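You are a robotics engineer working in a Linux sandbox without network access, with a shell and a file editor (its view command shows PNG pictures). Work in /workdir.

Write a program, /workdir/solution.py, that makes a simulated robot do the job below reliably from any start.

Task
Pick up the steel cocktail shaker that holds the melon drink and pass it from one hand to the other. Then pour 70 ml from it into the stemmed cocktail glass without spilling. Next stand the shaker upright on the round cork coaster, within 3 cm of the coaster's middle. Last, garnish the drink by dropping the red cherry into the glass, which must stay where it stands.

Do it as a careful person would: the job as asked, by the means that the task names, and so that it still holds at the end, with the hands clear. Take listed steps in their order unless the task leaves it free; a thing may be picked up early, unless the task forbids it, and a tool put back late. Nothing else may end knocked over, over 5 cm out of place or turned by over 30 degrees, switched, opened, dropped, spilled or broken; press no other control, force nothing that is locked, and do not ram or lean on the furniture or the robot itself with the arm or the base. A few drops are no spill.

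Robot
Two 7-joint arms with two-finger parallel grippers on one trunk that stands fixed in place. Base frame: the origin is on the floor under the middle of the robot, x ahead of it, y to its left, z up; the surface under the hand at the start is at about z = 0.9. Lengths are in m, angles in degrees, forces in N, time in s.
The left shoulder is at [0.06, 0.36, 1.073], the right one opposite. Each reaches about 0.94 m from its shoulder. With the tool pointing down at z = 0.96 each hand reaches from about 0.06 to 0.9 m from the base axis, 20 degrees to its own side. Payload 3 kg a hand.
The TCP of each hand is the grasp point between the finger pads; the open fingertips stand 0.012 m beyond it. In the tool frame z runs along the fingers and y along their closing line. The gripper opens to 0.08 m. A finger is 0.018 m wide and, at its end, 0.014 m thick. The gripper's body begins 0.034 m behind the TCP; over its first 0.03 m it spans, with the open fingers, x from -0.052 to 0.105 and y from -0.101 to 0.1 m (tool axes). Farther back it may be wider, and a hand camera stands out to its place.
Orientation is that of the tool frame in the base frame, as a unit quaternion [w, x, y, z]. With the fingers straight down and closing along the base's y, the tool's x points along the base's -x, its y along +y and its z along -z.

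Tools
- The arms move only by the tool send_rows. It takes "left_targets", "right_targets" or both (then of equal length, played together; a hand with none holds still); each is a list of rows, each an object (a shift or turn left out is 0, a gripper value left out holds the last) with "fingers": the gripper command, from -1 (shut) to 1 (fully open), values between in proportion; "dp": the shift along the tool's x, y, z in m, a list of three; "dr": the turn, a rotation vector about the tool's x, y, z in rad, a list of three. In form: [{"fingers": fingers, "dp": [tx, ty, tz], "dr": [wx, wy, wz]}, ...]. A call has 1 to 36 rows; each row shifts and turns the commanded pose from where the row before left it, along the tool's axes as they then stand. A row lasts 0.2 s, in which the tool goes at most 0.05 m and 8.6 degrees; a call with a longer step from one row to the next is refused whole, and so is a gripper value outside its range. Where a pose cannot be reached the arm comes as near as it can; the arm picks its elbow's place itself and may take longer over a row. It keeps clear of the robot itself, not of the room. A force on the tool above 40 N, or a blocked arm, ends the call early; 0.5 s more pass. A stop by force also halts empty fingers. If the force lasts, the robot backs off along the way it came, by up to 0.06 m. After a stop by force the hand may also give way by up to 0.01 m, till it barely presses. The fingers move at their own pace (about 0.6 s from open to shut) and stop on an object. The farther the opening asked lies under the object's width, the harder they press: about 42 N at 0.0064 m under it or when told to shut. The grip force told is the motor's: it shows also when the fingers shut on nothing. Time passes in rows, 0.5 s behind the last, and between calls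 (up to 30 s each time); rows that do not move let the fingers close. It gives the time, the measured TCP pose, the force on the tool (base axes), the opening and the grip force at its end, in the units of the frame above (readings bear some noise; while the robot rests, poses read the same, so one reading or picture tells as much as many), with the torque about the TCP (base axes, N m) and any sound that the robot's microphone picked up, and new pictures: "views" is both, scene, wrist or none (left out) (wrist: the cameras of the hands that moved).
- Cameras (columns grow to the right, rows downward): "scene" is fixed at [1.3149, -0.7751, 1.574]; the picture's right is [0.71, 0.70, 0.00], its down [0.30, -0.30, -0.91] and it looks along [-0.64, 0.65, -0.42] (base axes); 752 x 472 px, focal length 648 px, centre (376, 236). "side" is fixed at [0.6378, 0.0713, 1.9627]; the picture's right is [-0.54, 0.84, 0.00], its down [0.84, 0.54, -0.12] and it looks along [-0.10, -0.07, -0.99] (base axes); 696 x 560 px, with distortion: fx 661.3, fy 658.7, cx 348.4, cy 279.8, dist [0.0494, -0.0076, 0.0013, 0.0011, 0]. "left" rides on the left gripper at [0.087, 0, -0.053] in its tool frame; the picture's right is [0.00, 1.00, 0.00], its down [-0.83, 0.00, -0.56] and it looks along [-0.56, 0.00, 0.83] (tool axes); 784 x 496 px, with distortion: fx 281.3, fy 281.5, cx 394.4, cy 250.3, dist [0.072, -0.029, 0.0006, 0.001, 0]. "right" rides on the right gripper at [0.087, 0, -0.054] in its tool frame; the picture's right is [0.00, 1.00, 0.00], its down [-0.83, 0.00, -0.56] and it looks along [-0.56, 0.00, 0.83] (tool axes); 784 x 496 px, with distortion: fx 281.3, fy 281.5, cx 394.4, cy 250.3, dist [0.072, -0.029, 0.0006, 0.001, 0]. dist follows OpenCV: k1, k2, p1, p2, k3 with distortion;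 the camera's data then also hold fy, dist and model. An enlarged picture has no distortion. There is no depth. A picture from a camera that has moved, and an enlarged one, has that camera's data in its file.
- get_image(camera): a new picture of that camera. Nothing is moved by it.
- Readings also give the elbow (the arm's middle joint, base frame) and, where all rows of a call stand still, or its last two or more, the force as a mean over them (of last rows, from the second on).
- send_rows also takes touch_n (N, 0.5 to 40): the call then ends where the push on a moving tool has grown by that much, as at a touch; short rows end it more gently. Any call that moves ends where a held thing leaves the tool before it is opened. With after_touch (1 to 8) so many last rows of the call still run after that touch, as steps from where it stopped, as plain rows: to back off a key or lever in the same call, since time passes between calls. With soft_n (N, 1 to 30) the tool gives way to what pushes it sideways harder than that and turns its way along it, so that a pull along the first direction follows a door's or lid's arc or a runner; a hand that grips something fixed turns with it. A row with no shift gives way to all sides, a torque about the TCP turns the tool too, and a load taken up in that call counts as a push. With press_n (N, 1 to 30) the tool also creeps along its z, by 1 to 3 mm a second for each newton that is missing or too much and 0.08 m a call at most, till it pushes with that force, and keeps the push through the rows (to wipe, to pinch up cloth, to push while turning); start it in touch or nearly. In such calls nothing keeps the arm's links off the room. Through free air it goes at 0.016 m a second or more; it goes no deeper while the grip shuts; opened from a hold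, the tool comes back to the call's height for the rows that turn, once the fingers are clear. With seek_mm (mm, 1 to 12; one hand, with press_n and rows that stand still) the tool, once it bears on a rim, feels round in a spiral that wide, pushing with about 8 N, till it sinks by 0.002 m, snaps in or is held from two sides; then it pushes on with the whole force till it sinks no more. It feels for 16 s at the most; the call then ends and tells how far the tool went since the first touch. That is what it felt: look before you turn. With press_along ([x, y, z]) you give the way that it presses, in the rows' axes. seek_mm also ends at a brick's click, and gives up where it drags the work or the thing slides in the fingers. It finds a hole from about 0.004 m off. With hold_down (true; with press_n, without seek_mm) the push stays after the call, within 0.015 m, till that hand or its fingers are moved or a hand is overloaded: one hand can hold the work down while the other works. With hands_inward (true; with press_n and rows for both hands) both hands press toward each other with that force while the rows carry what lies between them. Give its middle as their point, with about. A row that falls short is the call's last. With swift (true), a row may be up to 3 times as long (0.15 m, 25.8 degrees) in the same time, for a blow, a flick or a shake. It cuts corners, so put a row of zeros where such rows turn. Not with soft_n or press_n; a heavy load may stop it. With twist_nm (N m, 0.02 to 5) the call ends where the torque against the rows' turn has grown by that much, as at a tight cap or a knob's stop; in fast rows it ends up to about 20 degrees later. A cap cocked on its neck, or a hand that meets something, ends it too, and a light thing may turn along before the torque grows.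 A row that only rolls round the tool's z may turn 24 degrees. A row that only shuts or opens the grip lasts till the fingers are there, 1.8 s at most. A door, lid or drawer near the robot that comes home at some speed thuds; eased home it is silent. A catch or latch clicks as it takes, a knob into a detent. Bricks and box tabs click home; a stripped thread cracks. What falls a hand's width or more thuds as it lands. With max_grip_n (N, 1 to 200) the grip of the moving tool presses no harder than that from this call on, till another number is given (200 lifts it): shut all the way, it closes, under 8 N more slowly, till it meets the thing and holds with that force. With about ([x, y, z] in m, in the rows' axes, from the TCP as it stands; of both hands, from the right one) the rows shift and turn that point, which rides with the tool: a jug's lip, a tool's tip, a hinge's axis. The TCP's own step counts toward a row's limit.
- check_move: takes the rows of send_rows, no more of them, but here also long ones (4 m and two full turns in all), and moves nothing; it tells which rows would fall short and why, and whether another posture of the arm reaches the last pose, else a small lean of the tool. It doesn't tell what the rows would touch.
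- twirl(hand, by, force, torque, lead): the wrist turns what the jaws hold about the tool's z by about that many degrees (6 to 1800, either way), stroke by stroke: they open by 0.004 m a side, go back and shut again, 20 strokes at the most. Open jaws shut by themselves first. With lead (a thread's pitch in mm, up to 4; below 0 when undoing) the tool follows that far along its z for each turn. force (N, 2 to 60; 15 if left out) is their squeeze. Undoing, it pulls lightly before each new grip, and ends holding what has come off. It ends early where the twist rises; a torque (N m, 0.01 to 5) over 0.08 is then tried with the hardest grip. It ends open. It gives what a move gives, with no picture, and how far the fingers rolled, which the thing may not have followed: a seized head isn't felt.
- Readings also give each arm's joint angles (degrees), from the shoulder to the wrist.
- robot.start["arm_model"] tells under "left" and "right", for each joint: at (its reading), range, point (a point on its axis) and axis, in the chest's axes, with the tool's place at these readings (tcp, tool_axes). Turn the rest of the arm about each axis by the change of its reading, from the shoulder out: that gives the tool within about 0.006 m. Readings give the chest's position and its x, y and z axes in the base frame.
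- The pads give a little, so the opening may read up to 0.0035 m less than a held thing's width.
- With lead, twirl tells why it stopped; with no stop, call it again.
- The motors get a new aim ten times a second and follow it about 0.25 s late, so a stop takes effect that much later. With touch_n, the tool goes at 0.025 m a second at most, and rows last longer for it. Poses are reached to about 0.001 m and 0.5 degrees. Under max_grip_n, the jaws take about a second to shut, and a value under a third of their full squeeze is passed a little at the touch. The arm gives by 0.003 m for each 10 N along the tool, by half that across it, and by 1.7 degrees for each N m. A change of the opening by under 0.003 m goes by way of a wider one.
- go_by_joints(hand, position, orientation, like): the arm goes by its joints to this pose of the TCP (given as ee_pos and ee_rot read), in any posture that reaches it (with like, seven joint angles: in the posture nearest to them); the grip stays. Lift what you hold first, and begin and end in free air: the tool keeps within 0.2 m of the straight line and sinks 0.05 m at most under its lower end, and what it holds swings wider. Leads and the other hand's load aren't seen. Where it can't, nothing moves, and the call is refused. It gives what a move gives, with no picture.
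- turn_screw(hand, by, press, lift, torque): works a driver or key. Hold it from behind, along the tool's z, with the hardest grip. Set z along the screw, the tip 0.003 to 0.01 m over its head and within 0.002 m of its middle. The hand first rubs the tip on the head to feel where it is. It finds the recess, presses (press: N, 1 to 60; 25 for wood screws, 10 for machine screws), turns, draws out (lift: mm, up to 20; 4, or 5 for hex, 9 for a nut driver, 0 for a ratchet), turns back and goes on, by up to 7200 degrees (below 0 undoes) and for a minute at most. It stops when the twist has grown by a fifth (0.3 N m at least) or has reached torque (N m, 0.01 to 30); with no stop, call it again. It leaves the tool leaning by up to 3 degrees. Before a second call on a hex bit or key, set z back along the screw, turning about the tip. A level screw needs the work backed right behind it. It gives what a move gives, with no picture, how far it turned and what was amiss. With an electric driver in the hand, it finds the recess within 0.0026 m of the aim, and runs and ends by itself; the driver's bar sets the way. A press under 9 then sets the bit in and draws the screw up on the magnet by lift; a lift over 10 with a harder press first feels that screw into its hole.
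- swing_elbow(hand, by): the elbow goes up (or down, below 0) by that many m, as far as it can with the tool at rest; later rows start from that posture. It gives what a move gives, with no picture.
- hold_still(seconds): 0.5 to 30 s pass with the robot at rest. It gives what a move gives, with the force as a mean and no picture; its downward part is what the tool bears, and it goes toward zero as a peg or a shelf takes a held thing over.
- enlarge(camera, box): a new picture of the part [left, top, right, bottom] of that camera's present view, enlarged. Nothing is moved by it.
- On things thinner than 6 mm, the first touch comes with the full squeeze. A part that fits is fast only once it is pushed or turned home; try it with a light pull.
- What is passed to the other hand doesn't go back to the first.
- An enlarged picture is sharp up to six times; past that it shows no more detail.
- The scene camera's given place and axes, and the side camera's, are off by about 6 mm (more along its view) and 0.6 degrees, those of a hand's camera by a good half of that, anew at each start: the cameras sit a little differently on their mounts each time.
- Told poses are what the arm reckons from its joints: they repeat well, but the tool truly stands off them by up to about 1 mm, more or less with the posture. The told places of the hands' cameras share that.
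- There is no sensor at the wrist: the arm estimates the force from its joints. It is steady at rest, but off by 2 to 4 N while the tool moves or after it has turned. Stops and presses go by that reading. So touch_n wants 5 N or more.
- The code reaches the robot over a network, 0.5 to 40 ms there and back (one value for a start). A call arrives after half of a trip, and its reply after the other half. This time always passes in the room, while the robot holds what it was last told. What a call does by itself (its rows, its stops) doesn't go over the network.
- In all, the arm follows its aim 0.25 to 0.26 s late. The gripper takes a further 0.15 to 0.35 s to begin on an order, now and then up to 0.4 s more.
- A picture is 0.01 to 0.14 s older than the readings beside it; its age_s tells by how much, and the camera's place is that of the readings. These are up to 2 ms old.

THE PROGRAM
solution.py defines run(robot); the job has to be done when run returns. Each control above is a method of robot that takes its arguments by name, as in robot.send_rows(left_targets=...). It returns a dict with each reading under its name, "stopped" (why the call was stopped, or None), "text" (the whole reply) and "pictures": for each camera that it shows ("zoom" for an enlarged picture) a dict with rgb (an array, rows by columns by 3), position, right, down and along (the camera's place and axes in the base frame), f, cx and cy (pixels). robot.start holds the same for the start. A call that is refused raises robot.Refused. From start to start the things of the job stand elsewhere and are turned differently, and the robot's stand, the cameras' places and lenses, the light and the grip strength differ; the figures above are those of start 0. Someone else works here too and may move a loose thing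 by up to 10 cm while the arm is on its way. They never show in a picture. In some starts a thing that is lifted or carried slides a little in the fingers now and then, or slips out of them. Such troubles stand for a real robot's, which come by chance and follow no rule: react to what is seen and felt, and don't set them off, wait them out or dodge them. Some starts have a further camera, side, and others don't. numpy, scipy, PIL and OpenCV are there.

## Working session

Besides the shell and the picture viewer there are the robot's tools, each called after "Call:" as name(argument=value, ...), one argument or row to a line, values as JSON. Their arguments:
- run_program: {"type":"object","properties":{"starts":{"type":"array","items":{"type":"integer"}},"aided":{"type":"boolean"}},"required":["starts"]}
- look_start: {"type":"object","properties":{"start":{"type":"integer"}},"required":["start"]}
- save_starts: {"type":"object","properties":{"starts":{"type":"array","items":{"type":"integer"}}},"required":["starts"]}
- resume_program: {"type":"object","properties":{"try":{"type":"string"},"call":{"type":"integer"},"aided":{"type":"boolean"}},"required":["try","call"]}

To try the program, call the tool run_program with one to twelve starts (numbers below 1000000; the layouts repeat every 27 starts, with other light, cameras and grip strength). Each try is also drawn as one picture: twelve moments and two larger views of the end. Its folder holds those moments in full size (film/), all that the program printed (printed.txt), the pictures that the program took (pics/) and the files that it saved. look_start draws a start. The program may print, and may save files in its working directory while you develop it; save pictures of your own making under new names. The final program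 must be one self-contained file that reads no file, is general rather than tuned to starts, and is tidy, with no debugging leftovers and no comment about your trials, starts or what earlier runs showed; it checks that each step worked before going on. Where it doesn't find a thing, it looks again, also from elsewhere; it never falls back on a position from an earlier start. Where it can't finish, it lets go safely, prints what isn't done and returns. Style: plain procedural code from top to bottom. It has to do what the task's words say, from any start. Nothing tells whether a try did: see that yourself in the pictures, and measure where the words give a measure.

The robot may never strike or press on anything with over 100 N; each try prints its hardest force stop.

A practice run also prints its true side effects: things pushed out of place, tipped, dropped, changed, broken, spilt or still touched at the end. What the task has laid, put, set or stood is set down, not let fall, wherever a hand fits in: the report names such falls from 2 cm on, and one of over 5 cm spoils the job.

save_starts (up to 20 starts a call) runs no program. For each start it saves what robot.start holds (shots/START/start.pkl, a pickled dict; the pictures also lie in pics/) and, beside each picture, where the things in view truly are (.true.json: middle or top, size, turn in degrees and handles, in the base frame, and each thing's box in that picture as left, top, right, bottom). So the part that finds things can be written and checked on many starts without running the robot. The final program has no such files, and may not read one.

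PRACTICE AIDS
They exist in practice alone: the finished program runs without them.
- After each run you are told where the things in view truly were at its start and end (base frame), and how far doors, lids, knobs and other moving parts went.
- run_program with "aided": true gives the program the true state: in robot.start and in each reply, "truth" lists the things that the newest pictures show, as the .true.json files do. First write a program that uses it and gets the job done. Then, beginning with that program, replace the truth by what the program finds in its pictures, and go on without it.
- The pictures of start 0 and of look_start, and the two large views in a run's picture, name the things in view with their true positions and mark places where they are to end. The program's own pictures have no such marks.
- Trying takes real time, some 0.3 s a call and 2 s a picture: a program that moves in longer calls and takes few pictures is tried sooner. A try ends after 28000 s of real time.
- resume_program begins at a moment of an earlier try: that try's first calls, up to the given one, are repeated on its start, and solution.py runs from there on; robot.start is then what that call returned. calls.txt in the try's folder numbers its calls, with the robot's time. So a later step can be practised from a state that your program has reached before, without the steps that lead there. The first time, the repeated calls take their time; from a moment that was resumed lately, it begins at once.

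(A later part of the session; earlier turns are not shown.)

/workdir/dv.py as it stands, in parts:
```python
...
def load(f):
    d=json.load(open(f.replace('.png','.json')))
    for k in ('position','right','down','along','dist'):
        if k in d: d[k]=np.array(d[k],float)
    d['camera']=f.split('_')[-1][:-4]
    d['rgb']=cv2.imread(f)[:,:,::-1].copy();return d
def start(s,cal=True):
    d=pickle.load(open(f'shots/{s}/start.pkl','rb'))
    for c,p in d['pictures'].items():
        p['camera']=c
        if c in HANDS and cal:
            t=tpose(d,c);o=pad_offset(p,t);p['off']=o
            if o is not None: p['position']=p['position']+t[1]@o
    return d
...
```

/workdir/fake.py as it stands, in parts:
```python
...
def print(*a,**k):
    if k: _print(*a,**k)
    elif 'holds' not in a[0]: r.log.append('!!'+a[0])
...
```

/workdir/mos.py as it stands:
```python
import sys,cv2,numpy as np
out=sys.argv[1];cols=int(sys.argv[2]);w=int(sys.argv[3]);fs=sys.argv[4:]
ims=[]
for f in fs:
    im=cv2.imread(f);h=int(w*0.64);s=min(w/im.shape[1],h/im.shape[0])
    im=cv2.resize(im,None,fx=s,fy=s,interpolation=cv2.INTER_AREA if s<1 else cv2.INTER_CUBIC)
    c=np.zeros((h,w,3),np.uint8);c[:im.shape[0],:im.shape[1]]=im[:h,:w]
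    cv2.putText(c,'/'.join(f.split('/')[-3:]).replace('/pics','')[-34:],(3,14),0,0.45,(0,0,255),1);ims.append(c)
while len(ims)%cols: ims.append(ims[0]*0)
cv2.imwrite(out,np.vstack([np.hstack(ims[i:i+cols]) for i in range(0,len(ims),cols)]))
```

```bash
cd /workdir; sed -n 1,140p src/a_base.py; cat src/z_dev.py; cat mk.sh
```

```text
"""Serve a melon cocktail.

The left hand lifts the shaker by its barrel and passes it to the right hand, which takes it by
the block on its back. The right hand pours in small steps while the left hand's camera meters
the drink in the glass, then stands the shaker on the coaster. Last, the cherry is dropped in.

A pose is a pair (position, rotation matrix). Lengths are in m and angles in degrees.
"""
from itertools import product
from types import SimpleNamespace

import cv2
import numpy as np
from scipy.spatial.transform import Rotation

AHEAD, LEFT, UP = np.eye(3)
HANDS = ("left", "right")
TABLE = 0.9
WORK_AREA = ((0.40, 1.00), (-0.62, 0.75))

# The shaker's frame: origin under the barrel's middle, z up its axis, x toward the block.
BARREL_R, RIM_R, SHAKER_H = 0.0335, 0.035, 0.158
BLOCKS = ((0.033, 0.066, 0.02, 0.002, 0.099), (0.034, 0.058, 0.0175, 0.100, 0.145))
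FLAPS = ((50, 0.0535, 0.035), (-50, 0.047, 0.031))
GLASS_R, GLASS_TOP = 0.05, TABLE + 0.14
# The inside of the glass's bowl: its radius at depths under the rim.
BOWL_DEPTHS = np.array([0.0, 10, 17, 22.4, 27.2, 33.8, 40.6, 45, 48, 49]) / 1000
BOWL_RADII = np.array([49.3, 48.9, 47.4, 45.1, 42.0, 36.8, 28.1, 19.5, 10, 0]) / 1000
COASTER_R, COASTER_TOP = 0.05, TABLE + 0.006
CHERRY_R, CHERRY_Z = 0.011, TABLE + 0.010

CAMERA_AT, CAMERA_DIP = np.array([0.087, 0.0, -0.0534]), 34.3
BARREL_GRIP_H, BLOCK_GRIP_H, LIP_AZIMUTH = 0.108, 0.076, -130
POUR_ML, ML_PER_DEGREE = 70, 11
CARRY_Z = GLASS_TOP + 0.035
CLEAR_Z = 1.33
# The fingers' azimuth and pitch.
CHERRY_GRIPS = list(product(range(-180, 180, 20), (90, 110, 72, 55, 40)))
CHERRY_DROPS = list(product(range(-180, 180, 15), (75, 55, 38, 24, 12)))


class Setback(Exception):
    """Something did not go as planned."""


# ---------------------------------------------------------------- geometry

def unit(v):
    return v / np.linalg.norm(v, axis=-1, keepdims=True)


def turn(axis, degrees):
    return Rotation.from_rotvec(np.radians(degrees) * np.asarray(axis, float)).as_matrix()


def heading(degrees):
    return np.array([np.cos(np.radians(degrees)), np.sin(np.radians(degrees)), 0.0])


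def bearing(v):
    return np.degrees(np.arctan2(v[1], v[0]))


def at_height(p, z):
    return np.array([p[0], p[1], z])


def apart(a, b):
    """Horizontal distance."""
    return float(np.hypot(a[0] - b[0], a[1] - b[1]))


def chain(a, b):
    return a[0] + a[1] @ b[0], a[1] @ b[1]


def inverse(a):
    return -a[1].T @ a[0], a[1].T


def shifted(pose, up=0.0, back=0.0):
    """The pose raised, and drawn back along its own z."""
    return pose[0] + up * UP - back * pose[1][:, 2], pose[1]


def rotation_vector(R):
    v = np.array([R[2, 1] - R[1, 2], R[0, 2] - R[2, 0], R[1, 0] - R[0, 1]]) / 2
    sine, cosine = np.linalg.norm(v), (np.trace(R) - 1) / 2
    if cosine < -0.9:
        return Rotation.from_matrix(R).as_rotvec()
    return v if sine < 1e-9 else v / sine * np.arctan2(sine, cosine)


def gap(a, b):
    """Distance and angle between two poses."""
    return np.linalg.norm(a[0] - b[0]), np.degrees(np.linalg.norm(rotation_vector(a[1].T @ b[1])))


def tilt_of(R):
    return np.degrees(np.arccos(np.clip(R[2, 2], -1, 1)))


def tool_axes(azimuth, pitch, camera_on_top=True):
    """The fingers point to the azimuth, pitch degrees below level, and close on a level line."""
    p = np.radians(pitch)
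    z = heading(azimuth) * np.cos(p) - UP * np.sin(p)
    x = (heading(azimuth) * np.sin(p) + UP * np.cos(p)) * (1 if camera_on_top else -1)
    return np.c_[x, np.cross(z, x), z]


def between(start, poses, step, degrees):
    """Poses at small steps along the straight lines from start through the given poses."""
    out = []
    for end in poses:
        distance, angle = gap(start, end)
        n = max(1, int(np.ceil(max(distance / step, angle / degrees))))
        spin = rotation_vector(start[1].T @ end[1])
        for k in np.arange(1, n + 1) / n:
            out.append((start[0] + k * (end[0] - start[0]), start[1] @ turn(spin, np.degrees(k))))
        start = end
    return out




# ================= development logging only
import pickle, os, time, sys
_print = print
def print(*a):
    with open('log.txt', 'a') as f: _print(*a, file=f)
    if not str(a[0]).startswith('  ') or 'SETBACK' in a[0] or 'text:' in a[0]: _print(*a)
np.set_printoptions(precision=4, suppress=True, linewidth=170)
DEV = {"truth": {}, "n": 0}
NAMES = {"shaker": "right cocktail shaker", "glass": "cocktail glass", "coaster": "coaster", "cherry": "cocktail cherry"}
class Logged:
    def __init__(s, robot):
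        s.r = robot; s.start = robot.start; s.Refused = robot.Refused; s.keep(robot.start)
    def keep(s, r):
        for t in r.get("truth") or []: DEV["truth"][t["name"]] = t
    def __getattr__(s, name):
        def call(**k):
            r = getattr(s.r, name)(**k); s.keep(r); DEV["n"] += 1
            if "clock" in r and name not in ("get_image", "enlarge") and (r["stopped"] or len(k.get("right_targets", [0, 0])) != 1 or "fingers" in k["right_targets"][0]):
                h = "left" if "left_targets" in k else "right" if "right_targets" in k else k.get("hand", "right")
                rows = k.get(h + "_targets", [])
                print(f'   #{DEV["n"]} {r["clock"]:.0f}s {name[:4]} {h[0]}{len(rows)}', np.round(r[h + "_ee_pos"], 3), np.round(r[h + "_joint angles"]).astype(int), "F", r[h + "_contact_force"], "w", r[h + "_grip_width"], r[h + "_grip_force"], "STOP " + str(r["stopped"]) if r["stopped"] else "", r.get("sound") or r.get("sounds") or "")
                extra = [l for l in r["text"].split("\n") if "out of reach" in l or not l.startswith(("left", "right", "chest", "clock"))]
                if extra and not r["stopped"]: print("      text:", extra)
            return r
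        return call
def true_of(name):
    t = DEV["truth"].get(NAMES[name])
    return t and {k: v for k, v in t.items() if k in ("centre", "yaw", "tilt", "foot_top_z")}
_spot = spot
def spot(w, name, pics):
    shift = _spot(w, name, pics); p = w.things.get(name); t = true_of(name)
    c = p and p[0] + (p[1] @ [0.016, 0, 0] if name == "shaker" else 0)
    print(f'  SPOT #{DEV["n"]}', name, [q["camera"] for q in pics], "shift", shift if shift is None else round(shift, 4), c, p and round(bearing(p[1][:, 0]), 1), "ERR", t and p and ((c - t["centre"])[:2] * 1000).round(1))
    return shift
_fit = fit_outline
def fit_outline(*a, **k):
    r = _fit(*a, **k); DEV["sup"] = r[1]; return r
_mh = measure_hold
def measure_hold(w, pics):
    old = w.hold; ok = _mh(w, pics); p = held_shaker(w); g = inverse(w.hold)
    print(f'  HOLD #{DEV["n"]}', list(pics), f'sup {DEV["sup"]:.2f} tcp', g[0], "pitch %.1f" % -np.degrees(np.arcsin(g[1][2, 2])), "mid", p[0] + p[1] @ [0.016, 0, 0.079], "tilt %.1f yaw %.1f" % (tilt_of(p[1]), bearing(p[1][:, 0]) - 90), true_of("shaker"))
    return ok
_best = best_of
def best_of(g, c):
    k = _best(g, c); DEV["grade"] = g[k] if k is not None else 0; return k
def _wrap(name):
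    f = globals()[name]
    def g(w, hand, paths, costs, purpose):
        k = f(w, hand, paths, costs, purpose); R = paths[k][0][0][1]
        print(f'  PLAN {hand} {purpose}: {DEV["grade"]:.2f} az {bearing(R[:, 0] + R[:, 2]):.0f} pitch {-np.degrees(np.arcsin(R[2, 2])):.0f}'); return k
    globals()[name] = g
for _n in ("choose", "approach"): _wrap(_n)
_picture = corrected
def corrected(w, camera, pic):
    DEV["w"] = w; out = _picture(w, camera, pic)
    with open("state.pkl", "ab") as f:
        pickle.dump({"n": DEV["n"], "camera": camera, "zoom": "dist" not in pic and camera in HANDS, "position": out["position"], "things": dict(w.things), "holder": w.holder, "hold": w.hold, "tools": {h: tool_pose(w, h) for h in HANDS}, "truth": dict(DEV["truth"]), "clock": w.now["clock"]}, f)
    return out
_dg = drink_in_glass
def drink_in_glass(w, box):
    v = _dg(w, box); print(f'  METER {w.now["clock"]:.1f}s tilt {tilt_of(held_shaker(w)[1]):.1f} ml {v:.1f} sup {DEV["sup"]:.2f}', true_of("shaker")); return v
_fc = find_coaster
def find_coaster(pic, hole=0.0, least=0.45):
    r = _fc(pic, hole, least)
    if hole: print("  RING", pic["camera"], r)
    return r
_init = Setback.__init__
def _i(s, *a): print("  SETBACK", *a); _init(s, *a)
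Setback.__init__ = _i
KNOCK = False
if KNOCK:
    def stand_shaker_on_coaster(w):
        p, R = tool_pose(w, "left"); g = w.things["glass"][0]
        move(w, "right", [shifted(tool_pose(w, "right"), 0.15)])
        set_fingers(w, "left", 0)
        d = unit(at_height(g - p, 0))
        send_path(w, "left", [(at_height(p, 1.03), R), (at_height(g, 1.03) - 0.11 * d, R)], step=0.02)
        send_path(w, "left", [(at_height(g, 1.015) + 0.08 * d, R)], step=0.1, swift=True)
        w.robot.hold_still(seconds=8)
    def garnish(w): pass
_run = run
def run(robot):
    _run(Logged(robot))
    sys.stdout.flush()
#!/bin/bash
cd /workdir; if [ "$1" = dev ]; then cat src/[a-z]_*.py > solution.py; else cat src/[a-y]_*.py > solution.py; fi; python3 -m py_compile solution.py && wc -l solution.py
```

```bash
cd /workdir; for i in 012 014 015; do python3 -c "
import json;d=json.load(open('runs/026_start221/pics/${i}_left.json'));print({k:d[k] for k in d if k in('position','along','age_s')})"; done; grep -n "def shaker_outline" -A48 src/b_vision.py
```

```text
{'position': [0.4849, 0.4922, 1.1262], 'along': [0.6735, -0.4168, -0.6104], 'age_s': 0.04}
{'position': [0.4848, 0.4924, 1.1582], 'along': [0.6762, -0.4144, -0.6092], 'age_s': 0.031}
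{'position': [0.4848, 0.4926, 1.1578], 'along': [0.6766, -0.4143, -0.6088], 'age_s': 0.046}
129:def shaker_outline(eye):
130-    """The shaker's edges that can be seen from a point, all in the shaker's frame."""
131-    parts = [circle([0, 0, SHAKER_H - 0.001], RIM_R), circle([0, 0, SHAKER_H], 0.0325), circle([0, 0, 0.001], 0.0345)]
132-    spread = np.degrees(np.arccos(min(1.0, BARREL_R / np.hypot(eye[0], eye[1]))))
133-    for side in (-1, 1):
134-        flank = BARREL_R * heading(bearing(eye) + side * spread)
135-        parts.append(segment(flank + 0.01 * UP, flank + 0.15 * UP))
136-    for x0, x1, half, z0, z1 in BLOCKS:
137-        parts += [segment([x1, y, z0], [x1, y, z1]) for y in (-half, half)]
138-        for z in (z0, z1):
139-            parts += [segment([x1, -half, z], [x1, half, z])] + [segment([x0, y, z], [x1, y, z]) for y in (-half, half)]
140-    for azimuth, reach, radius in FLAPS:
141-        middle, along, rise = flap_axes(azimuth, reach)
142-        parts.append(circle(middle, radius, 36, along, rise))
143-    outline = np.vstack(parts)
144-    points = outline[:, None, :3]
145-    toward_eye = points + unit(eye - points) * np.arange(0.005, 0.2, 0.004)[:, None]
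146-    return outline[~inside_shaker(toward_eye).any(axis=1)]
147-
148-
149-def glass_outline(eye):
150-    """The glass's rim, about the rim's middle."""
151-    return circle([0, 0, 0], GLASS_R, 120)
152-
153-
154-def draw_outline(pic, outline, positions, rotations):
155-    """Pixels and unit tangents of an outline at many poses."""
156-    points = outline[:, :3] @ rotations.transpose(0, 2, 1) + positions[:, None]
157-    pixels = project(pic, points)
158-    ahead = project(pic, points + 1e-4 * outline[:, 3:] @ rotations.transpose(0, 2, 1)) - pixels
159-    return pixels, ahead / (np.linalg.norm(ahead, axis=-1, keepdims=True) + 1e-9)
160-
161-
162-def edge_support(pic, pixels, tangents, blur):
163-    """For each drawn outline, how well the picture's edges run along it (0 for clutter, 1 at best)."""
164-    field = sample(edge_field(pic, blur), pixels)
165-    tx, ty = tangents[..., 0], tangents[..., 1]
166-    return (field[..., 0] * (tx * tx - ty * ty) + field[..., 1] * 2 * tx * ty).mean(axis=-1)
167-
168-
169-def varied(pose, modes, amounts):
170-    """Poses near a pose. A mode is a shift and a rotation vector in the thing's own frame."""
171-    twists = amounts @ modes
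172-    return pose[0] + twists[:, :3] @ pose[1].T, pose[1] @ Rotation.from_rotvec(twists[:, 3:]).as_matrix()
173-
174-
175-def shift_mode(direction, length):
176-    return np.r_[length * np.asarray(direction, float), 0, 0, 0]
177-
```

```bash
cd /workdir; cat > solution.py <<'E'
import numpy as np
def show(r):
    print({k: r[k] for k in r if k.startswith("left") or k in ("stopped", "clock")})
    print([(t["name"], {k: v for k, v in t.items() if k not in ("name", "boxes", "box")}) for t in r.get("truth") or [] if "shaker" in t["name"]])
def run(robot):
    show(robot.start)
    print(robot.start["text"])
    for c in ("left", "right", "scene"):
        show(robot.get_image(camera=c)) if c == "left" else robot.get_image(camera=c)
    robot.enlarge(camera="scene", box=[440, 170, 560, 280])
E
```

```text
(no output)
```

Call:
resume_program(
  try="026_start221",
  call=13,
  aided=true,
)

```text
start 221: the program ran to its end; ended at 29 s after 4 calls; force stops 0; side effects: shaker right is still touched; picture: runs/027_start221/film.png
truly, at the start (base frame, m): right cocktail shaker middle [0.548, 0.464, 0.979], turned -90.0 degrees; cocktail glass middle [0.7, 0.155, 0.97], turned -103.0 degrees; coaster middle [0.616, -0.132, 0.903], turned 177.0 degrees; cocktail cherry middle [0.563, 0.299, 0.91], turned -73.0 degrees; right cocktail shaker strainer middle [0.563, 0.427, 1.105], turned to 102.0 degrees (shut 0.0, open 104.0); right cocktail shaker lid middle [0.569, 0.508, 1.099], turned to 102.1 degrees (shut 0.0, open 104.0)
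truly, at the end (base frame, m): right cocktail shaker middle [0.543, 0.471, 0.98], turned -75.0 degrees; cocktail glass middle [0.7, 0.155, 0.97], turned -103.0 degrees; coaster middle [0.616, -0.132, 0.903], turned 177.0 degrees; cocktail cherry middle [0.563, 0.299, 0.91], turned -73.0 degrees; right cocktail shaker lid middle [0.553, 0.517, 1.101], turned to 99.0 degrees (shut 0.0, open 104.0); right cocktail shaker strainer middle [0.57, 0.437, 1.105], turned to 103.7 degrees (shut 0.0, open 104.0); sponge middle [0.55, 0.83, 0.916]; lime wedge middle [0.66, -0.227, 0.909], turned -90.0 degrees; second lane button middle [0.892, 0.584, 0.9], slid to -0.0 (shut 0.0, open 0.003); third lane button middle [0.87, 0.289, 0.9], slid to -0.0 (shut 0.0, open 0.003)
truly, parts that move: right cocktail shaker strainer turns from 0 (shut) to 104 (open) degrees: 102 at the start, 102 to 103.7 on the way, 103.7 at the end; right cocktail shaker lid turns from 0 (shut) to 104 (open) degrees: 102.1 at the start, 99 to 102.3 on the way, 99 at the end; second lane button slides from 0 (shut) to 3 (open) mm: -0 at the start, -0 to -0 on the way, -0 at the end; third lane button slides from 0 (shut) to 3 (open) mm: -0 at the start, -0 to -0 on the way, -0 at the end
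 0.687, -0.198, 0.673], 'left_contact_force': [-1.3, 1.4, -4.3], 'left_wrist_torque': [-0.07, -0.08, 0.08], 'left_grip_width': 0.0675, 'left_grip_force': 21.4, 'left_joint angles': [-14.0, -10.6, -19.7, 154.3, 108.2, 71.9, 31.8], 'left_elbow': [0.0709, 0.3909, 1.3979], "left joints allow a turn about the tool's z of": [240.0, -80.0]}
[('right cocktail shaker', {'centre': [0.543, 0.471, 0.98], 'size': [0.068, 0.1, 0.158], 'yaw': -75.0, 'tilt': 1, 'foot_top_z': [0.9, 1.06]}), ('right cocktail shaker lid', {'centre': [0.553, 0.517, 1.101], 'handles': [[0.554, 0.517, 1.145]], 'moves': 'turns', 'axis': [-0.9, 0.43, 0.02], 'pivot': [0.547, 0.505, 1.059], 'now': 99.0, 'shut_open': [0.0, 104.0]}), ('right cocktail shaker strainer', {'centre': [0.57, 0.437, 1.105], 'handles': [[0.582, 0.429, 1.142]], 'moves': 'turns', 'axis': [0.58, 0.82, 0.0], 'pivot': [0.563, 0.442, 1.058], 'now': 103.7, 'shut_open': [0.0, 104.0]})]
clock: 29.1
left_ee_pos: [0.5225, 0.4703, 1.0554]
left_ee_rot: [0.188, 0.687, -0.198, 0.673]
left_contact_force: [-1.3, 1.4, -4.3]
left_wrist_torque: [-0.07, -0.08, 0.08]
left_grip_width: 0.0675
left_grip_force: 21.4
left_joint angles: [-14.0, -10.6, -19.7, 154.3, 108.2, 71.9, 31.8]
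left_elbow: [0.0709, 0.3909, 1.3979]
right_ee_pos: [0.5004, -0.2998, 1.2797]
right_ee_rot: [-0.522, 0.471, 0.56, 0.438]
right_contact_force: [1.9, 0.8, 0.2]
right_wrist_torque: [0.15, -0.12, 0.12]
right_grip_width: 0.0801
right_grip_force: 0.0
right_joint angles: [4.5, -8.5, -23.8, 119.3, 71.2, 114.0, 64.4]
right_elbow: [0.09, -0.3911, 1.3969]
left joints allow a turn about the tool's z of: [240.0, -80.0]
chest position: [-0.0001, 0.0, 1.0732]
chest axes: [[1.0, 0.0, -0.0001], [0.0, 1.0, -0.0001], [0.0001, 0.0001, 1.0]]
stopped in row 18 (left hand): the force on the tool changed by as much as was asked; the commanded pose now lies on the row's line, as far along as the tool got
{'stopped': None}
[('right cocktail shaker', {'centre': [0.543, 0.471, 0.98], 'size': [0.068, 0.1, 0.158], 'yaw': -75.0, 'tilt': 1, 'foot_top_z': [0.9, 1.06]}), ('right cocktail shaker lid', {'centre': [0.553, 0.517, 1.101], 'handles': [[0.554, 0.517, 1.145]], 'moves': 'turns', 'axis': [-0.9, 0.43, 0.02], 'pivot': [0.547, 0.505, 1.059], 'now': 99.0, 'shut_open': [0.0, 104.0]}), ('right cocktail shaker strainer', {'centre': [0.57, 0.437, 1.105], 'handles': [[0.582, 0.429, 1.142]], 'moves': 'turns', 'axis': [0.58, 0.82, 0.0], 'pivot': [0.563, 0.442, 1.058], 'now': 103.7, 'shut_open': [0.0, 104.0]})]
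```

Call:
resume_program(
  try="026_start221",
  call=14,
  aided=true,
)

```text
start 221: the program ran to its end; ended at 30 s after 4 calls; force stops 0; side effects: shaker right lid is still touched; picture: runs/028_start221/film.png
truly, at the start (base frame, m): right cocktail shaker middle [0.548, 0.464, 0.979], turned -90.0 degrees; cocktail glass middle [0.7, 0.155, 0.97], turned -103.0 degrees; coaster middle [0.616, -0.132, 0.903], turned 177.0 degrees; cocktail cherry middle [0.563, 0.299, 0.91], turned -73.0 degrees; right cocktail shaker strainer middle [0.563, 0.427, 1.105], turned to 102.0 degrees (shut 0.0, open 104.0); right cocktail shaker lid middle [0.569, 0.508, 1.099], turned to 102.1 degrees (shut 0.0, open 104.0)
truly, at the end (base frame, m): right cocktail shaker middle [0.543, 0.475, 0.979], turned -78.0 degrees; cocktail glass middle [0.7, 0.155, 0.97], turned -103.0 degrees; coaster middle [0.616, -0.132, 0.903], turned 177.0 degrees; cocktail cherry middle [0.563, 0.299, 0.91], turned -73.0 degrees; right cocktail shaker strainer middle [0.567, 0.441, 1.105], turned to 103.7 degrees (shut 0.0, open 104.0); right cocktail shaker lid middle [0.553, 0.521, 1.1], turned to 98.9 degrees (shut 0.0, open 104.0); sponge middle [0.55, 0.83, 0.916]; lime wedge middle [0.66, -0.227, 0.909], turned -90.0 degrees; second lane button middle [0.892, 0.584, 0.9], slid to -0.0 (shut 0.0, open 0.003); third lane button middle [0.87, 0.289, 0.9], slid to -0.0 (shut 0.0, open 0.003)
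truly, parts that move: right cocktail shaker strainer turns from 0 (shut) to 104 (open) degrees: 102 at the start, 102 to 103.7 on the way, 103.7 at the end; right cocktail shaker lid turns from 0 (shut) to 104 (open) degrees: 102.1 at the start, 98.9 to 102.1 on the way, 98.9 at the end; second lane button slides from 0 (shut) to 3 (open) mm: -0 at the start, -0 to -0 on the way, -0 at the end; third lane button slides from 0 (shut) to 3 (open) mm: -0 at the start, -0 to -0 on the way, -0 at the end
_ee_pos': [0.5228, 0.4699, 1.0552], 'left_ee_rot': [0.188, 0.687, -0.197, 0.674], 'left_contact_force': [-1.0, 1.1, -1.2], 'left_mean force': [-1.27, 1.12, -2.02], 'left_wrist_torque': [-0.22, -0.05, 0.2], 'left_grip_width': 0.0801, 'left_grip_force': 0.1, 'left_joint angles': [-14.0, -10.5, -19.6, 154.3, 108.4, 71.9, 31.8], 'left_elbow': [0.0711, 0.391, 1.3978], "left joints allow a turn about the tool's z of": [240.0, -80.0]}
[('right cocktail shaker', {'centre': [0.543, 0.475, 0.979], 'size': [0.068, 0.1, 0.158], 'yaw': -78.0, 'tilt': 0, 'foot_top_z': [0.9, 1.059]}), ('right cocktail shaker strainer', {'centre': [0.567, 0.441, 1.105], 'handles': [[0.578, 0.432, 1.142]], 'moves': 'turns', 'axis': [0.61, 0.79, 0.0], 'pivot': [0.561, 0.446, 1.058], 'now': 103.7, 'shut_open': [0.0, 104.0]}), ('right cocktail shaker lid', {'centre': [0.553, 0.521, 1.1], 'handles': [[0.554, 0.521, 1.144]], 'moves': 'turns', 'axis': [-0.88, 0.47, 0.0], 'pivot': [0.547, 0.509, 1.058], 'now': 98.9, 'shut_open': [0.0, 104.0]})]
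clock: 30.2
left_ee_pos: [0.5228, 0.4699, 1.0552]
left_ee_rot: [0.188, 0.687, -0.197, 0.674]
left_contact_force: [-1.0, 1.1, -1.2]
left_mean force: [-1.27, 1.12, -2.02]
left_wrist_torque: [-0.22, -0.05, 0.2]
left_grip_width: 0.0801
left_grip_force: 0.1
left_joint angles: [-14.0, -10.5, -19.6, 154.3, 108.4, 71.9, 31.8]
left_elbow: [0.0711, 0.391, 1.3978]
right_ee_pos: [0.5001, -0.2999, 1.2797]
right_ee_rot: [-0.522, 0.471, 0.56, 0.438]
right_contact_force: [2.2, 0.4, -0.4]
right_mean force: [2.0, 0.95, -0.47]
right_wrist_torque: [0.19, -0.12, 0.11]
right_grip_width: 0.0801
right_grip_force: 0.0
right_joint angles: [4.5, -8.5, -23.8, 119.3, 71.2, 114.0, 64.4]
right_elbow: [0.0899, -0.391, 1.3971]
left joints allow a turn about the tool's z of: [240.0, -80.0]
chest position: [-0.0002, -0.0001, 1.0732]
chest axes: [[1.0, 0.0, 0.0], [0.0, 1.0, 0.0], [0.0, 0.0, 1.0]]
{'stopped': None}
[('right cocktail shaker', {'centre': [0.543, 0.475, 0.979], 'size': [0.068, 0.1, 0.158], 'yaw': -78.0, 'tilt': 0, 'foot_top_z': [0.9, 1.059]}), ('right cocktail shaker strainer', {'centre': [0.567, 0.441, 1.105], 'handles': [[0.578, 0.432, 1.142]], 'moves': 'turns', 'axis': [0.61, 0.79, 0.0], 'pivot': [0.561, 0.446, 1.058], 'now': 103.7, 'shut_open': [0.0, 104.0]}), ('right cocktail shaker lid', {'centre': [0.553, 0.521, 1.1], 'handles': [[0.554, 0.521, 1.144]], 'moves': 'turns', 'axis': [-0.88, 0.47, 0.0], 'pivot': [0.547, 0.509, 1.058], 'now': 98.9, 'shut_open': [0.0, 104.0]})]
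```

Call:
resume_program(
  try="026_start221",
  call=15,
  aided=true,
)

```text
start 221: the program ran to its end; ended at 32 s after 4 calls; force stops 0; side effects: shaker right lid is still touched; picture: runs/029_start221/film.png
truly, at the start (base frame, m): right cocktail shaker middle [0.548, 0.464, 0.979], turned -90.0 degrees; cocktail glass middle [0.7, 0.155, 0.97], turned -103.0 degrees; coaster middle [0.616, -0.132, 0.903], turned 177.0 degrees; cocktail cherry middle [0.563, 0.299, 0.91], turned -73.0 degrees; right cocktail shaker strainer middle [0.563, 0.427, 1.105], turned to 102.0 degrees (shut 0.0, open 104.0); right cocktail shaker lid middle [0.569, 0.508, 1.099], turned to 102.1 degrees (shut 0.0, open 104.0)
truly, at the end (base frame, m): right cocktail shaker middle [0.506, 0.515, 0.979], turned -45.0 degrees; cocktail glass middle [0.7, 0.155, 0.97], turned -103.0 degrees; coaster middle [0.616, -0.132, 0.903], turned 177.0 degrees; cocktail cherry middle [0.563, 0.299, 0.91], turned -73.0 degrees; right cocktail shaker lid middle [0.49, 0.558, 1.1], turned to 98.8 degrees (shut 0.0, open 104.0); right cocktail shaker strainer middle [0.545, 0.498, 1.105], turned to 103.7 degrees (shut 0.0, open 104.0); sponge middle [0.55, 0.83, 0.916]; lime wedge middle [0.66, -0.227, 0.909], turned -90.0 degrees
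truly, parts that move: right cocktail shaker strainer turns from 0 (shut) to 104 (open) degrees: 102 at the start, 102 to 103.7 on the way, 103.7 at the end; right cocktail shaker lid turns from 0 (shut) to 104 (open) degrees: 102.1 at the start, 98.8 to 102.1 on the way, 98.8 at the end; second lane button slides from 0 (shut) to 3 (open) mm: -0 at the start, -0 to -0 on the way, -0 at the end; third lane button slides from 0 (shut) to 3 (open) mm: -0 at the start, -0 to -0 on the way, -0 at the end
{'stopped': None, 'clock': 31.7, 'left_ee_pos': [0.4586, 0.5087, 1.0564], 'left_ee_rot': [0.189, 0.688, -0.196, 0.672], 'left_contact_force': [-0.7, 0.5, -1.9], 'left_wrist_torque': [-0.09, 0.15, -0.28], 'left_grip_width': 0.0801, 'left_grip_force': 0.1, 'left_joint angles': [-20.7, -15.9, -26.1, 158.9, 95.6, 76.1, 33.9], 'left_elbow': [0.0329, 0.3889, 1.3969], "left joints allow a turn about the tool's z of": [240.0, -80.0]}
[('right cocktail shaker', {'centre': [0.506, 0.515, 0.979], 'size': [0.068, 0.1, 0.158], 'yaw': -45.0, 'tilt': 1, 'foot_top_z': [0.9, 1.059]}), ('right cocktail shaker lid', {'centre': [0.49, 0.558, 1.1], 'handles': [[0.491, 0.558, 1.144]], 'moves': 'turns', 'axis': [-1.0, -0.09, 0.01], 'pivot': [0.491, 0.545, 1.059], 'now': 98.8, 'shut_open': [0.0, 104.0]}), ('right cocktail shaker strainer', {'centre': [0.545, 0.498, 1.105], 'handles': [[0.559, 0.497, 1.142]], 'moves': 'turns', 'axis': [0.08, 1.0, 0.0], 'pivot': [0.537, 0.499, 1.058], 'now': 103.7, 'shut_open': [0.0, 104.0]})]
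clock: 31.7
left_ee_pos: [0.4586, 0.5087, 1.0564]
left_ee_rot: [0.189, 0.688, -0.196, 0.672]
left_contact_force: [-0.7, 0.5, -1.9]
left_wrist_torque: [-0.09, 0.15, -0.28]
left_grip_width: 0.0801
left_grip_force: 0.1
left_joint angles: [-20.7, -15.9, -26.1, 158.9, 95.6, 76.1, 33.9]
left_elbow: [0.0329, 0.3889, 1.3969]
right_ee_pos: [0.5006, -0.2999, 1.2796]
right_ee_rot: [-0.522, 0.471, 0.56, 0.438]
right_contact_force: [2.9, -0.4, -0.2]
right_wrist_torque: [0.18, -0.19, 0.21]
right_grip_width: 0.0801
right_grip_force: 0.0
right_joint angles: [4.5, -8.5, -23.8, 119.3, 71.2, 114.0, 64.4]
right_elbow: [0.09, -0.3911, 1.3969]
left joints allow a turn about the tool's z of: [240.0, -80.0]
chest position: [-0.0, -0.0001, 1.0732]
chest axes: [[1.0, 0.0, -0.0002], [0.0, 1.0, 0.0], [0.0002, 0.0, 1.0]]
{'stopped': None}
[('right cocktail shaker', {'centre': [0.506, 0.515, 0.979], 'size': [0.068, 0.1, 0.158], 'yaw': -45.0, 'tilt': 1, 'foot_top_z': [0.9, 1.059]}), ('right cocktail shaker lid', {'centre': [0.49, 0.558, 1.1], 'handles': [[0.491, 0.558, 1.144]], 'moves': 'turns', 'axis': [-1.0, -0.09, 0.01], 'pivot': [0.491, 0.545, 1.059], 'now': 98.8, 'shut_open': [0.0, 104.0]}), ('right cocktail shaker strainer', {'centre': [0.545, 0.498, 1.105], 'handles': [[0.559, 0.497, 1.142]], 'moves': 'turns', 'axis': [0.08, 1.0, 0.0], 'pivot': [0.537, 0.499, 1.058], 'now': 103.7, 'shut_open': [0.0, 104.0]})]
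```

```bash
cd /workdir; cp good_v2.py solution.py; ls runs/028_start221/pics | tail; python3 mos.py tmp/m.png 2 760 $(ls runs/028_start221/pics/*left.png | tail -1) $(ls runs/028_start221/pics/*zoom*.png | tail -1) $(ls runs/029_start221/pics/*left.png | tail -1) $(ls runs/029_start221/pics/*zoom*.png | tail -1)
```

```text
021_left.json
021_left.png
022_right.json
022_right.png
023_scene.json
023_scene.png
024_zoom.json
024_zoom.png
```

View /workdir/tmp/m.png

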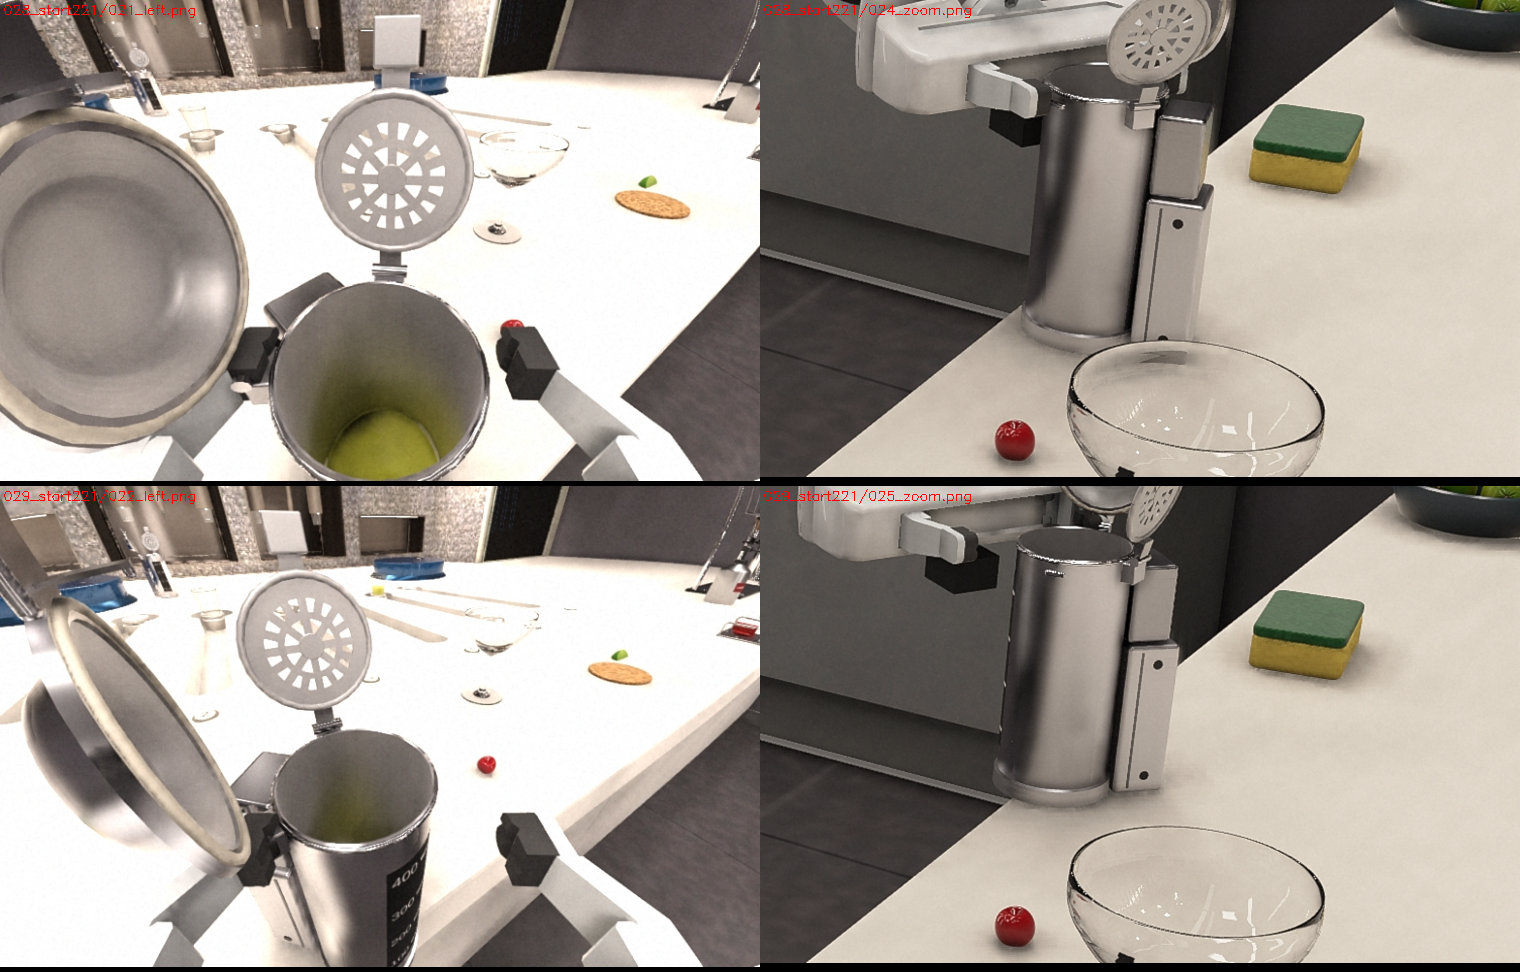

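```bash
cd /workdir; cat src/c_arms.py
```

```text
# ---------------------------------------------------------------- a model of the arms

def read_arm(start, hand):
    model = start["arm_model"][hand]
    chest, chest_axes = np.array(start["chest position"]), np.array(start["chest axes"]).T
    axes = unit(np.array(model["axis"]) @ chest_axes.T)
    low, high = np.radians(model["range"]).T
    return {"at": np.radians(model["at"]), "low": low, "high": high, "axes": axes,
            "points": np.array(model["point"]) @ chest_axes.T + chest,
            "skew": np.array([np.cross(np.eye(3), axis) for axis in axes]),
            "blade_side": -1 if hand == "left" else 1, "tcp": chest_axes @ model["tcp"] + chest,
            "tool": Rotation.from_matrix(chest_axes @ np.array(model["tool_axes"]).T).as_matrix()}


def arm_frames(arm, q):
    """Tool positions and rotations, and the joints' points and axes, for rows of joint angles (rad)."""
    change = (q - arm["at"])[..., None, None]
    turns = np.eye(3) + np.sin(change) * arm["skew"] + (1 - np.cos(change)) * (arm["skew"] @ arm["skew"])
    R, t = np.tile(np.eye(3), (len(q), 1, 1)), np.zeros((len(q), 3))
    points, axes = np.empty((2, len(q), 7, 3))
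    for i in range(7):
        points[:, i], axes[:, i] = R @ arm["points"][i] + t, R @ arm["axes"][i]
        R = R @ turns[:, i]
        t = points[:, i] - R @ arm["points"][i]
    return R @ arm["tcp"] + t, R @ arm["tool"], points, axes


def solve_joints(arm, q, positions, rotations, rounds, ease):
    """Joint angles near q for the tool poses, eased away from the limits, and by how much they miss."""
    for k in range(rounds + 1):
        tcp, R, points, axes = arm_frames(arm, q)
        twist = np.cross(R, rotations, axis=1).sum(axis=2) / 2
        miss = np.hstack([positions - tcp, 0.3 * twist])
        if k == rounds:
            return q, np.linalg.norm(miss, axis=1) + ((R * rotations).sum(axis=(1, 2)) < 0)
        J = np.concatenate([np.cross(axes, tcp[:, None] - points), 0.3 * axes], axis=2).transpose(0, 2, 1)
        drift = -ease * (k < rounds - 2) * (2 * (q - arm["low"]) / (arm["high"] - arm["low"]) - 1)[..., None] ** 5
        Jt = J.transpose(0, 2, 1)
        step = (drift + Jt @ np.linalg.solve(J @ Jt + 1e-4 * np.eye(6), miss[..., None] - J @ drift))[..., 0]
        step /= np.maximum(1, abs(step).max(axis=1, keepdims=True) / 0.35)
        q = np.clip(q + step, arm["low"], arm["high"])


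def joint_margin(arm, q):
    return np.degrees(np.minimum(q - arm["low"], arm["high"] - q).min(axis=-1))


def postures_at(arm, pose, count=6):
    """Some clearly different postures that reach a pose with the elbow up."""
    least, most = [-60, -50, -60, 50, -150, 20, -150], [60, 60, 60, 160, 150, 140, 100]
    seeds = np.random.default_rng(0).uniform(least, most, (80, 7))
    q, miss = solve_joints(arm, np.radians(seeds), pose[0][None], pose[1][None], 40, 0.1)
    fitting = q[(miss < 0.001) & (joint_margin(arm, q) > 8) & (abs(q[:, [0, 2]]).max(axis=1) < np.radians(75))]
    chosen = []
    for posture in sorted(fitting, key=lambda f: abs(f[2])):
        if all(abs(posture - other).max() > np.radians(18) for other in chosen):
            chosen.append(posture)
    return chosen[:count]


# ---------------------------------------------------------------- keeping clear

# Balls are rows (x, y, z, radius). Obstacles are upright drums with rounded edges:
# rows (x, y, radius, bottom, top, rounding).
HAND_BALLS = np.array([[0, y, -0.066, 0.034] for y in (-0.07, -0.035, 0, 0.035, 0.07)]
                      + [[-0.028, 0, -0.066, 0.026], [0.045, 0, -0.07, 0.028], [0.082, 0, -0.066, 0.03],
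                         [0, 0, -0.13, 0.047], [0, 0, -0.18, 0.05], [0, 0, -0.22, 0.052], [0, 0, -0.255, 0.05]])
SHAKER_BALLS = np.array([[0, 0, z, 0.038] for z in (0.03, 0.065, 0.1, 0.135)]
                        + [[0.047, 0, z, 0.026] for z in (0.02, 0.055, 0.09, 0.125)]
                        + [[*(reach * heading(azimuth))[:2], 0.208, 0.045] for azimuth, reach, _ in FLAPS])
DRUMS = {"glass": [(0, 0, GLASS_R + 0.002, 0.11, 0.14), (0, 0, 0.043, 0.1, 0.11), (0, 0, 0.034, 0, 0.1)],
         "cherry": [(0, 0, CHERRY_R, 0, 0.021)],
         "coaster": [],
         "shaker": [(0, 0, 0.036, 0, 0.165), (0.048, 0, 0.026, 0, 0.155)]
         + [(*(reach * heading(azimuth))[:2], radius, 0.16, 0.265) for azimuth, reach, radius in FLAPS]}
BEYOND_WORK_AREA = (0.7, WORK_AREA[1][0] - 1, 1, TABLE, TABLE + 0.06, 0)


def placed(pose, balls):
    return np.c_[balls[:, :3] @ pose[1].T + pose[0], balls[:, 3]]


def finger_balls(width):
    return np.array([[0, side * (width / 2 + out), z, radius] for side in (-1, 1)
                     for out, z, radius in ((0.006, 0.002, 0.011), (0.011, -0.02, 0.015))])


def arm_balls(arm, q, tool_balls):
    """For each posture, the given balls of its tool frame and then balls that cover the links."""
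    tcp, R, points, axes = arm_frames(arm, q)
    shoulder, elbow, wrist, side = points[:, 1], points[:, 3], points[:, 4], arm["blade_side"] * axes[:, 5]
    forearm = axes[:, 4] * np.sign((axes[:, 4] * (wrist - elbow)).sum(axis=1, keepdims=True))
    links = [(shoulder, 0.11), ((shoulder + points[:, 2]) / 2, 0.08), (points[:, 2], 0.08), (elbow, 0.1),
             (wrist - 0.3 * forearm, 0.07), (wrist - 0.21 * forearm, 0.062), (wrist, 0.06),
             (wrist + 0.045 * side, 0.058), (wrist + 0.085 * side, 0.048), (wrist - 0.02 * side, 0.06),
             (wrist - 0.07 * forearm + 0.085 * side, 0.04), (wrist - 0.14 * forearm + 0.06 * side, 0.045)]
    riding = np.concatenate([tool_balls[..., :3] @ R.transpose(0, 2, 1) + tcp[:, None], tool_balls[..., 3:]], axis=2)
    covering = np.stack([np.c_[middle, np.full(len(q), radius)] for middle, radius in links], axis=1)
    return np.concatenate([riding, covering], axis=1)


def as_obstacles(balls):
    x, y, z, radius = balls.T
    return np.c_[x, y, 0 * x, z, z, radius]


def clearance(balls, obstacles):
    """The least distance from each set of balls to its obstacles."""
    x, y, z, radius = np.moveaxis(balls.astype(np.float32), -1, 0)[..., None]
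    ox, oy, wide, bottom, top, rounding = np.moveaxis(obstacles.astype(np.float32), -1, 0)[..., None, :]
    beside = np.maximum(np.sqrt((x - ox) ** 2 + (y - oy) ** 2) - wide, 0)
    beyond = np.maximum(np.maximum(bottom - z, z - top), 0)
    return (np.sqrt(beside ** 2 + beyond ** 2) - rounding - radius).min(axis=(-1, -2), initial=1)


def room(arm, q, riding, obstacles):
    """For each posture, its room (0 none, 1 plenty) to the joints' limits, full stretch, bar top and obstacles."""
    balls = arm_balls(arm, q, riding)
    links_height = (balls[..., 2] - balls[..., 3])[:, riding.shape[1]:].min(axis=1) - TABLE
    return np.c_[(joint_margin(arm, q) - 1) / 10, (np.degrees(q[:, 3]) - 36) / 20,
                 (links_height - 0.015) / 0.045, (clearance(balls, obstacles) - 0.003) / 0.027]


def rehearse(arm, postures, paths):
    """Grade paths on the model, each from its own posture: 0 if it cannot be done, 1 with room to spare.

    A path is a list of straight legs (end pose, balls that ride on the tool, obstacles).
    Only room that shrinks counts, so the way out of a tight place stays open.
    """
    q, grade, had = np.array(postures), np.ones(len(paths)), None
    positions, rotations = arm_frames(arm, q)[:2]
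    for legs in zip(*paths):
        poses, riding, obstacles = zip(*legs)
        ends, end_rotations = (np.array(part) for part in zip(*poses))
        riding, obstacles = np.array(riding), np.array(obstacles)
        had = room(arm, q, riding, obstacles) if had is None else had
        spins = Rotation.from_matrix(rotations.transpose(0, 2, 1) @ end_rotations).as_rotvec()
        farthest, widest = (np.linalg.norm(v, axis=1).max() for v in (ends - positions, spins))
        steps = 1 + int(max(farthest / 0.04, widest / 0.2))
        for k in np.arange(1, steps + 1) / steps:
            live = np.flatnonzero(grade > 0)
            if not len(live):
                return np.zeros(len(q))
            before = q[live]
            q[live], miss = solve_joints(arm, before, (positions + k * (ends - positions))[live],
                                         rotations[live] @ Rotation.from_rotvec(k * spins[live]).as_matrix(), 3, 0)
            has = room(arm, q[live], riding[live], obstacles[live])
            grade[live] = np.min([grade[live], miss < 0.002, (40 - np.degrees(abs(q[live] - before).max(axis=1))) / 15,
                                  np.where(has < had[live] - 0.005, has, 1).min(axis=1)], axis=0)
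            had[live] = has
        positions, rotations = ends, end_rotations
    return np.maximum(grade, 0)
```

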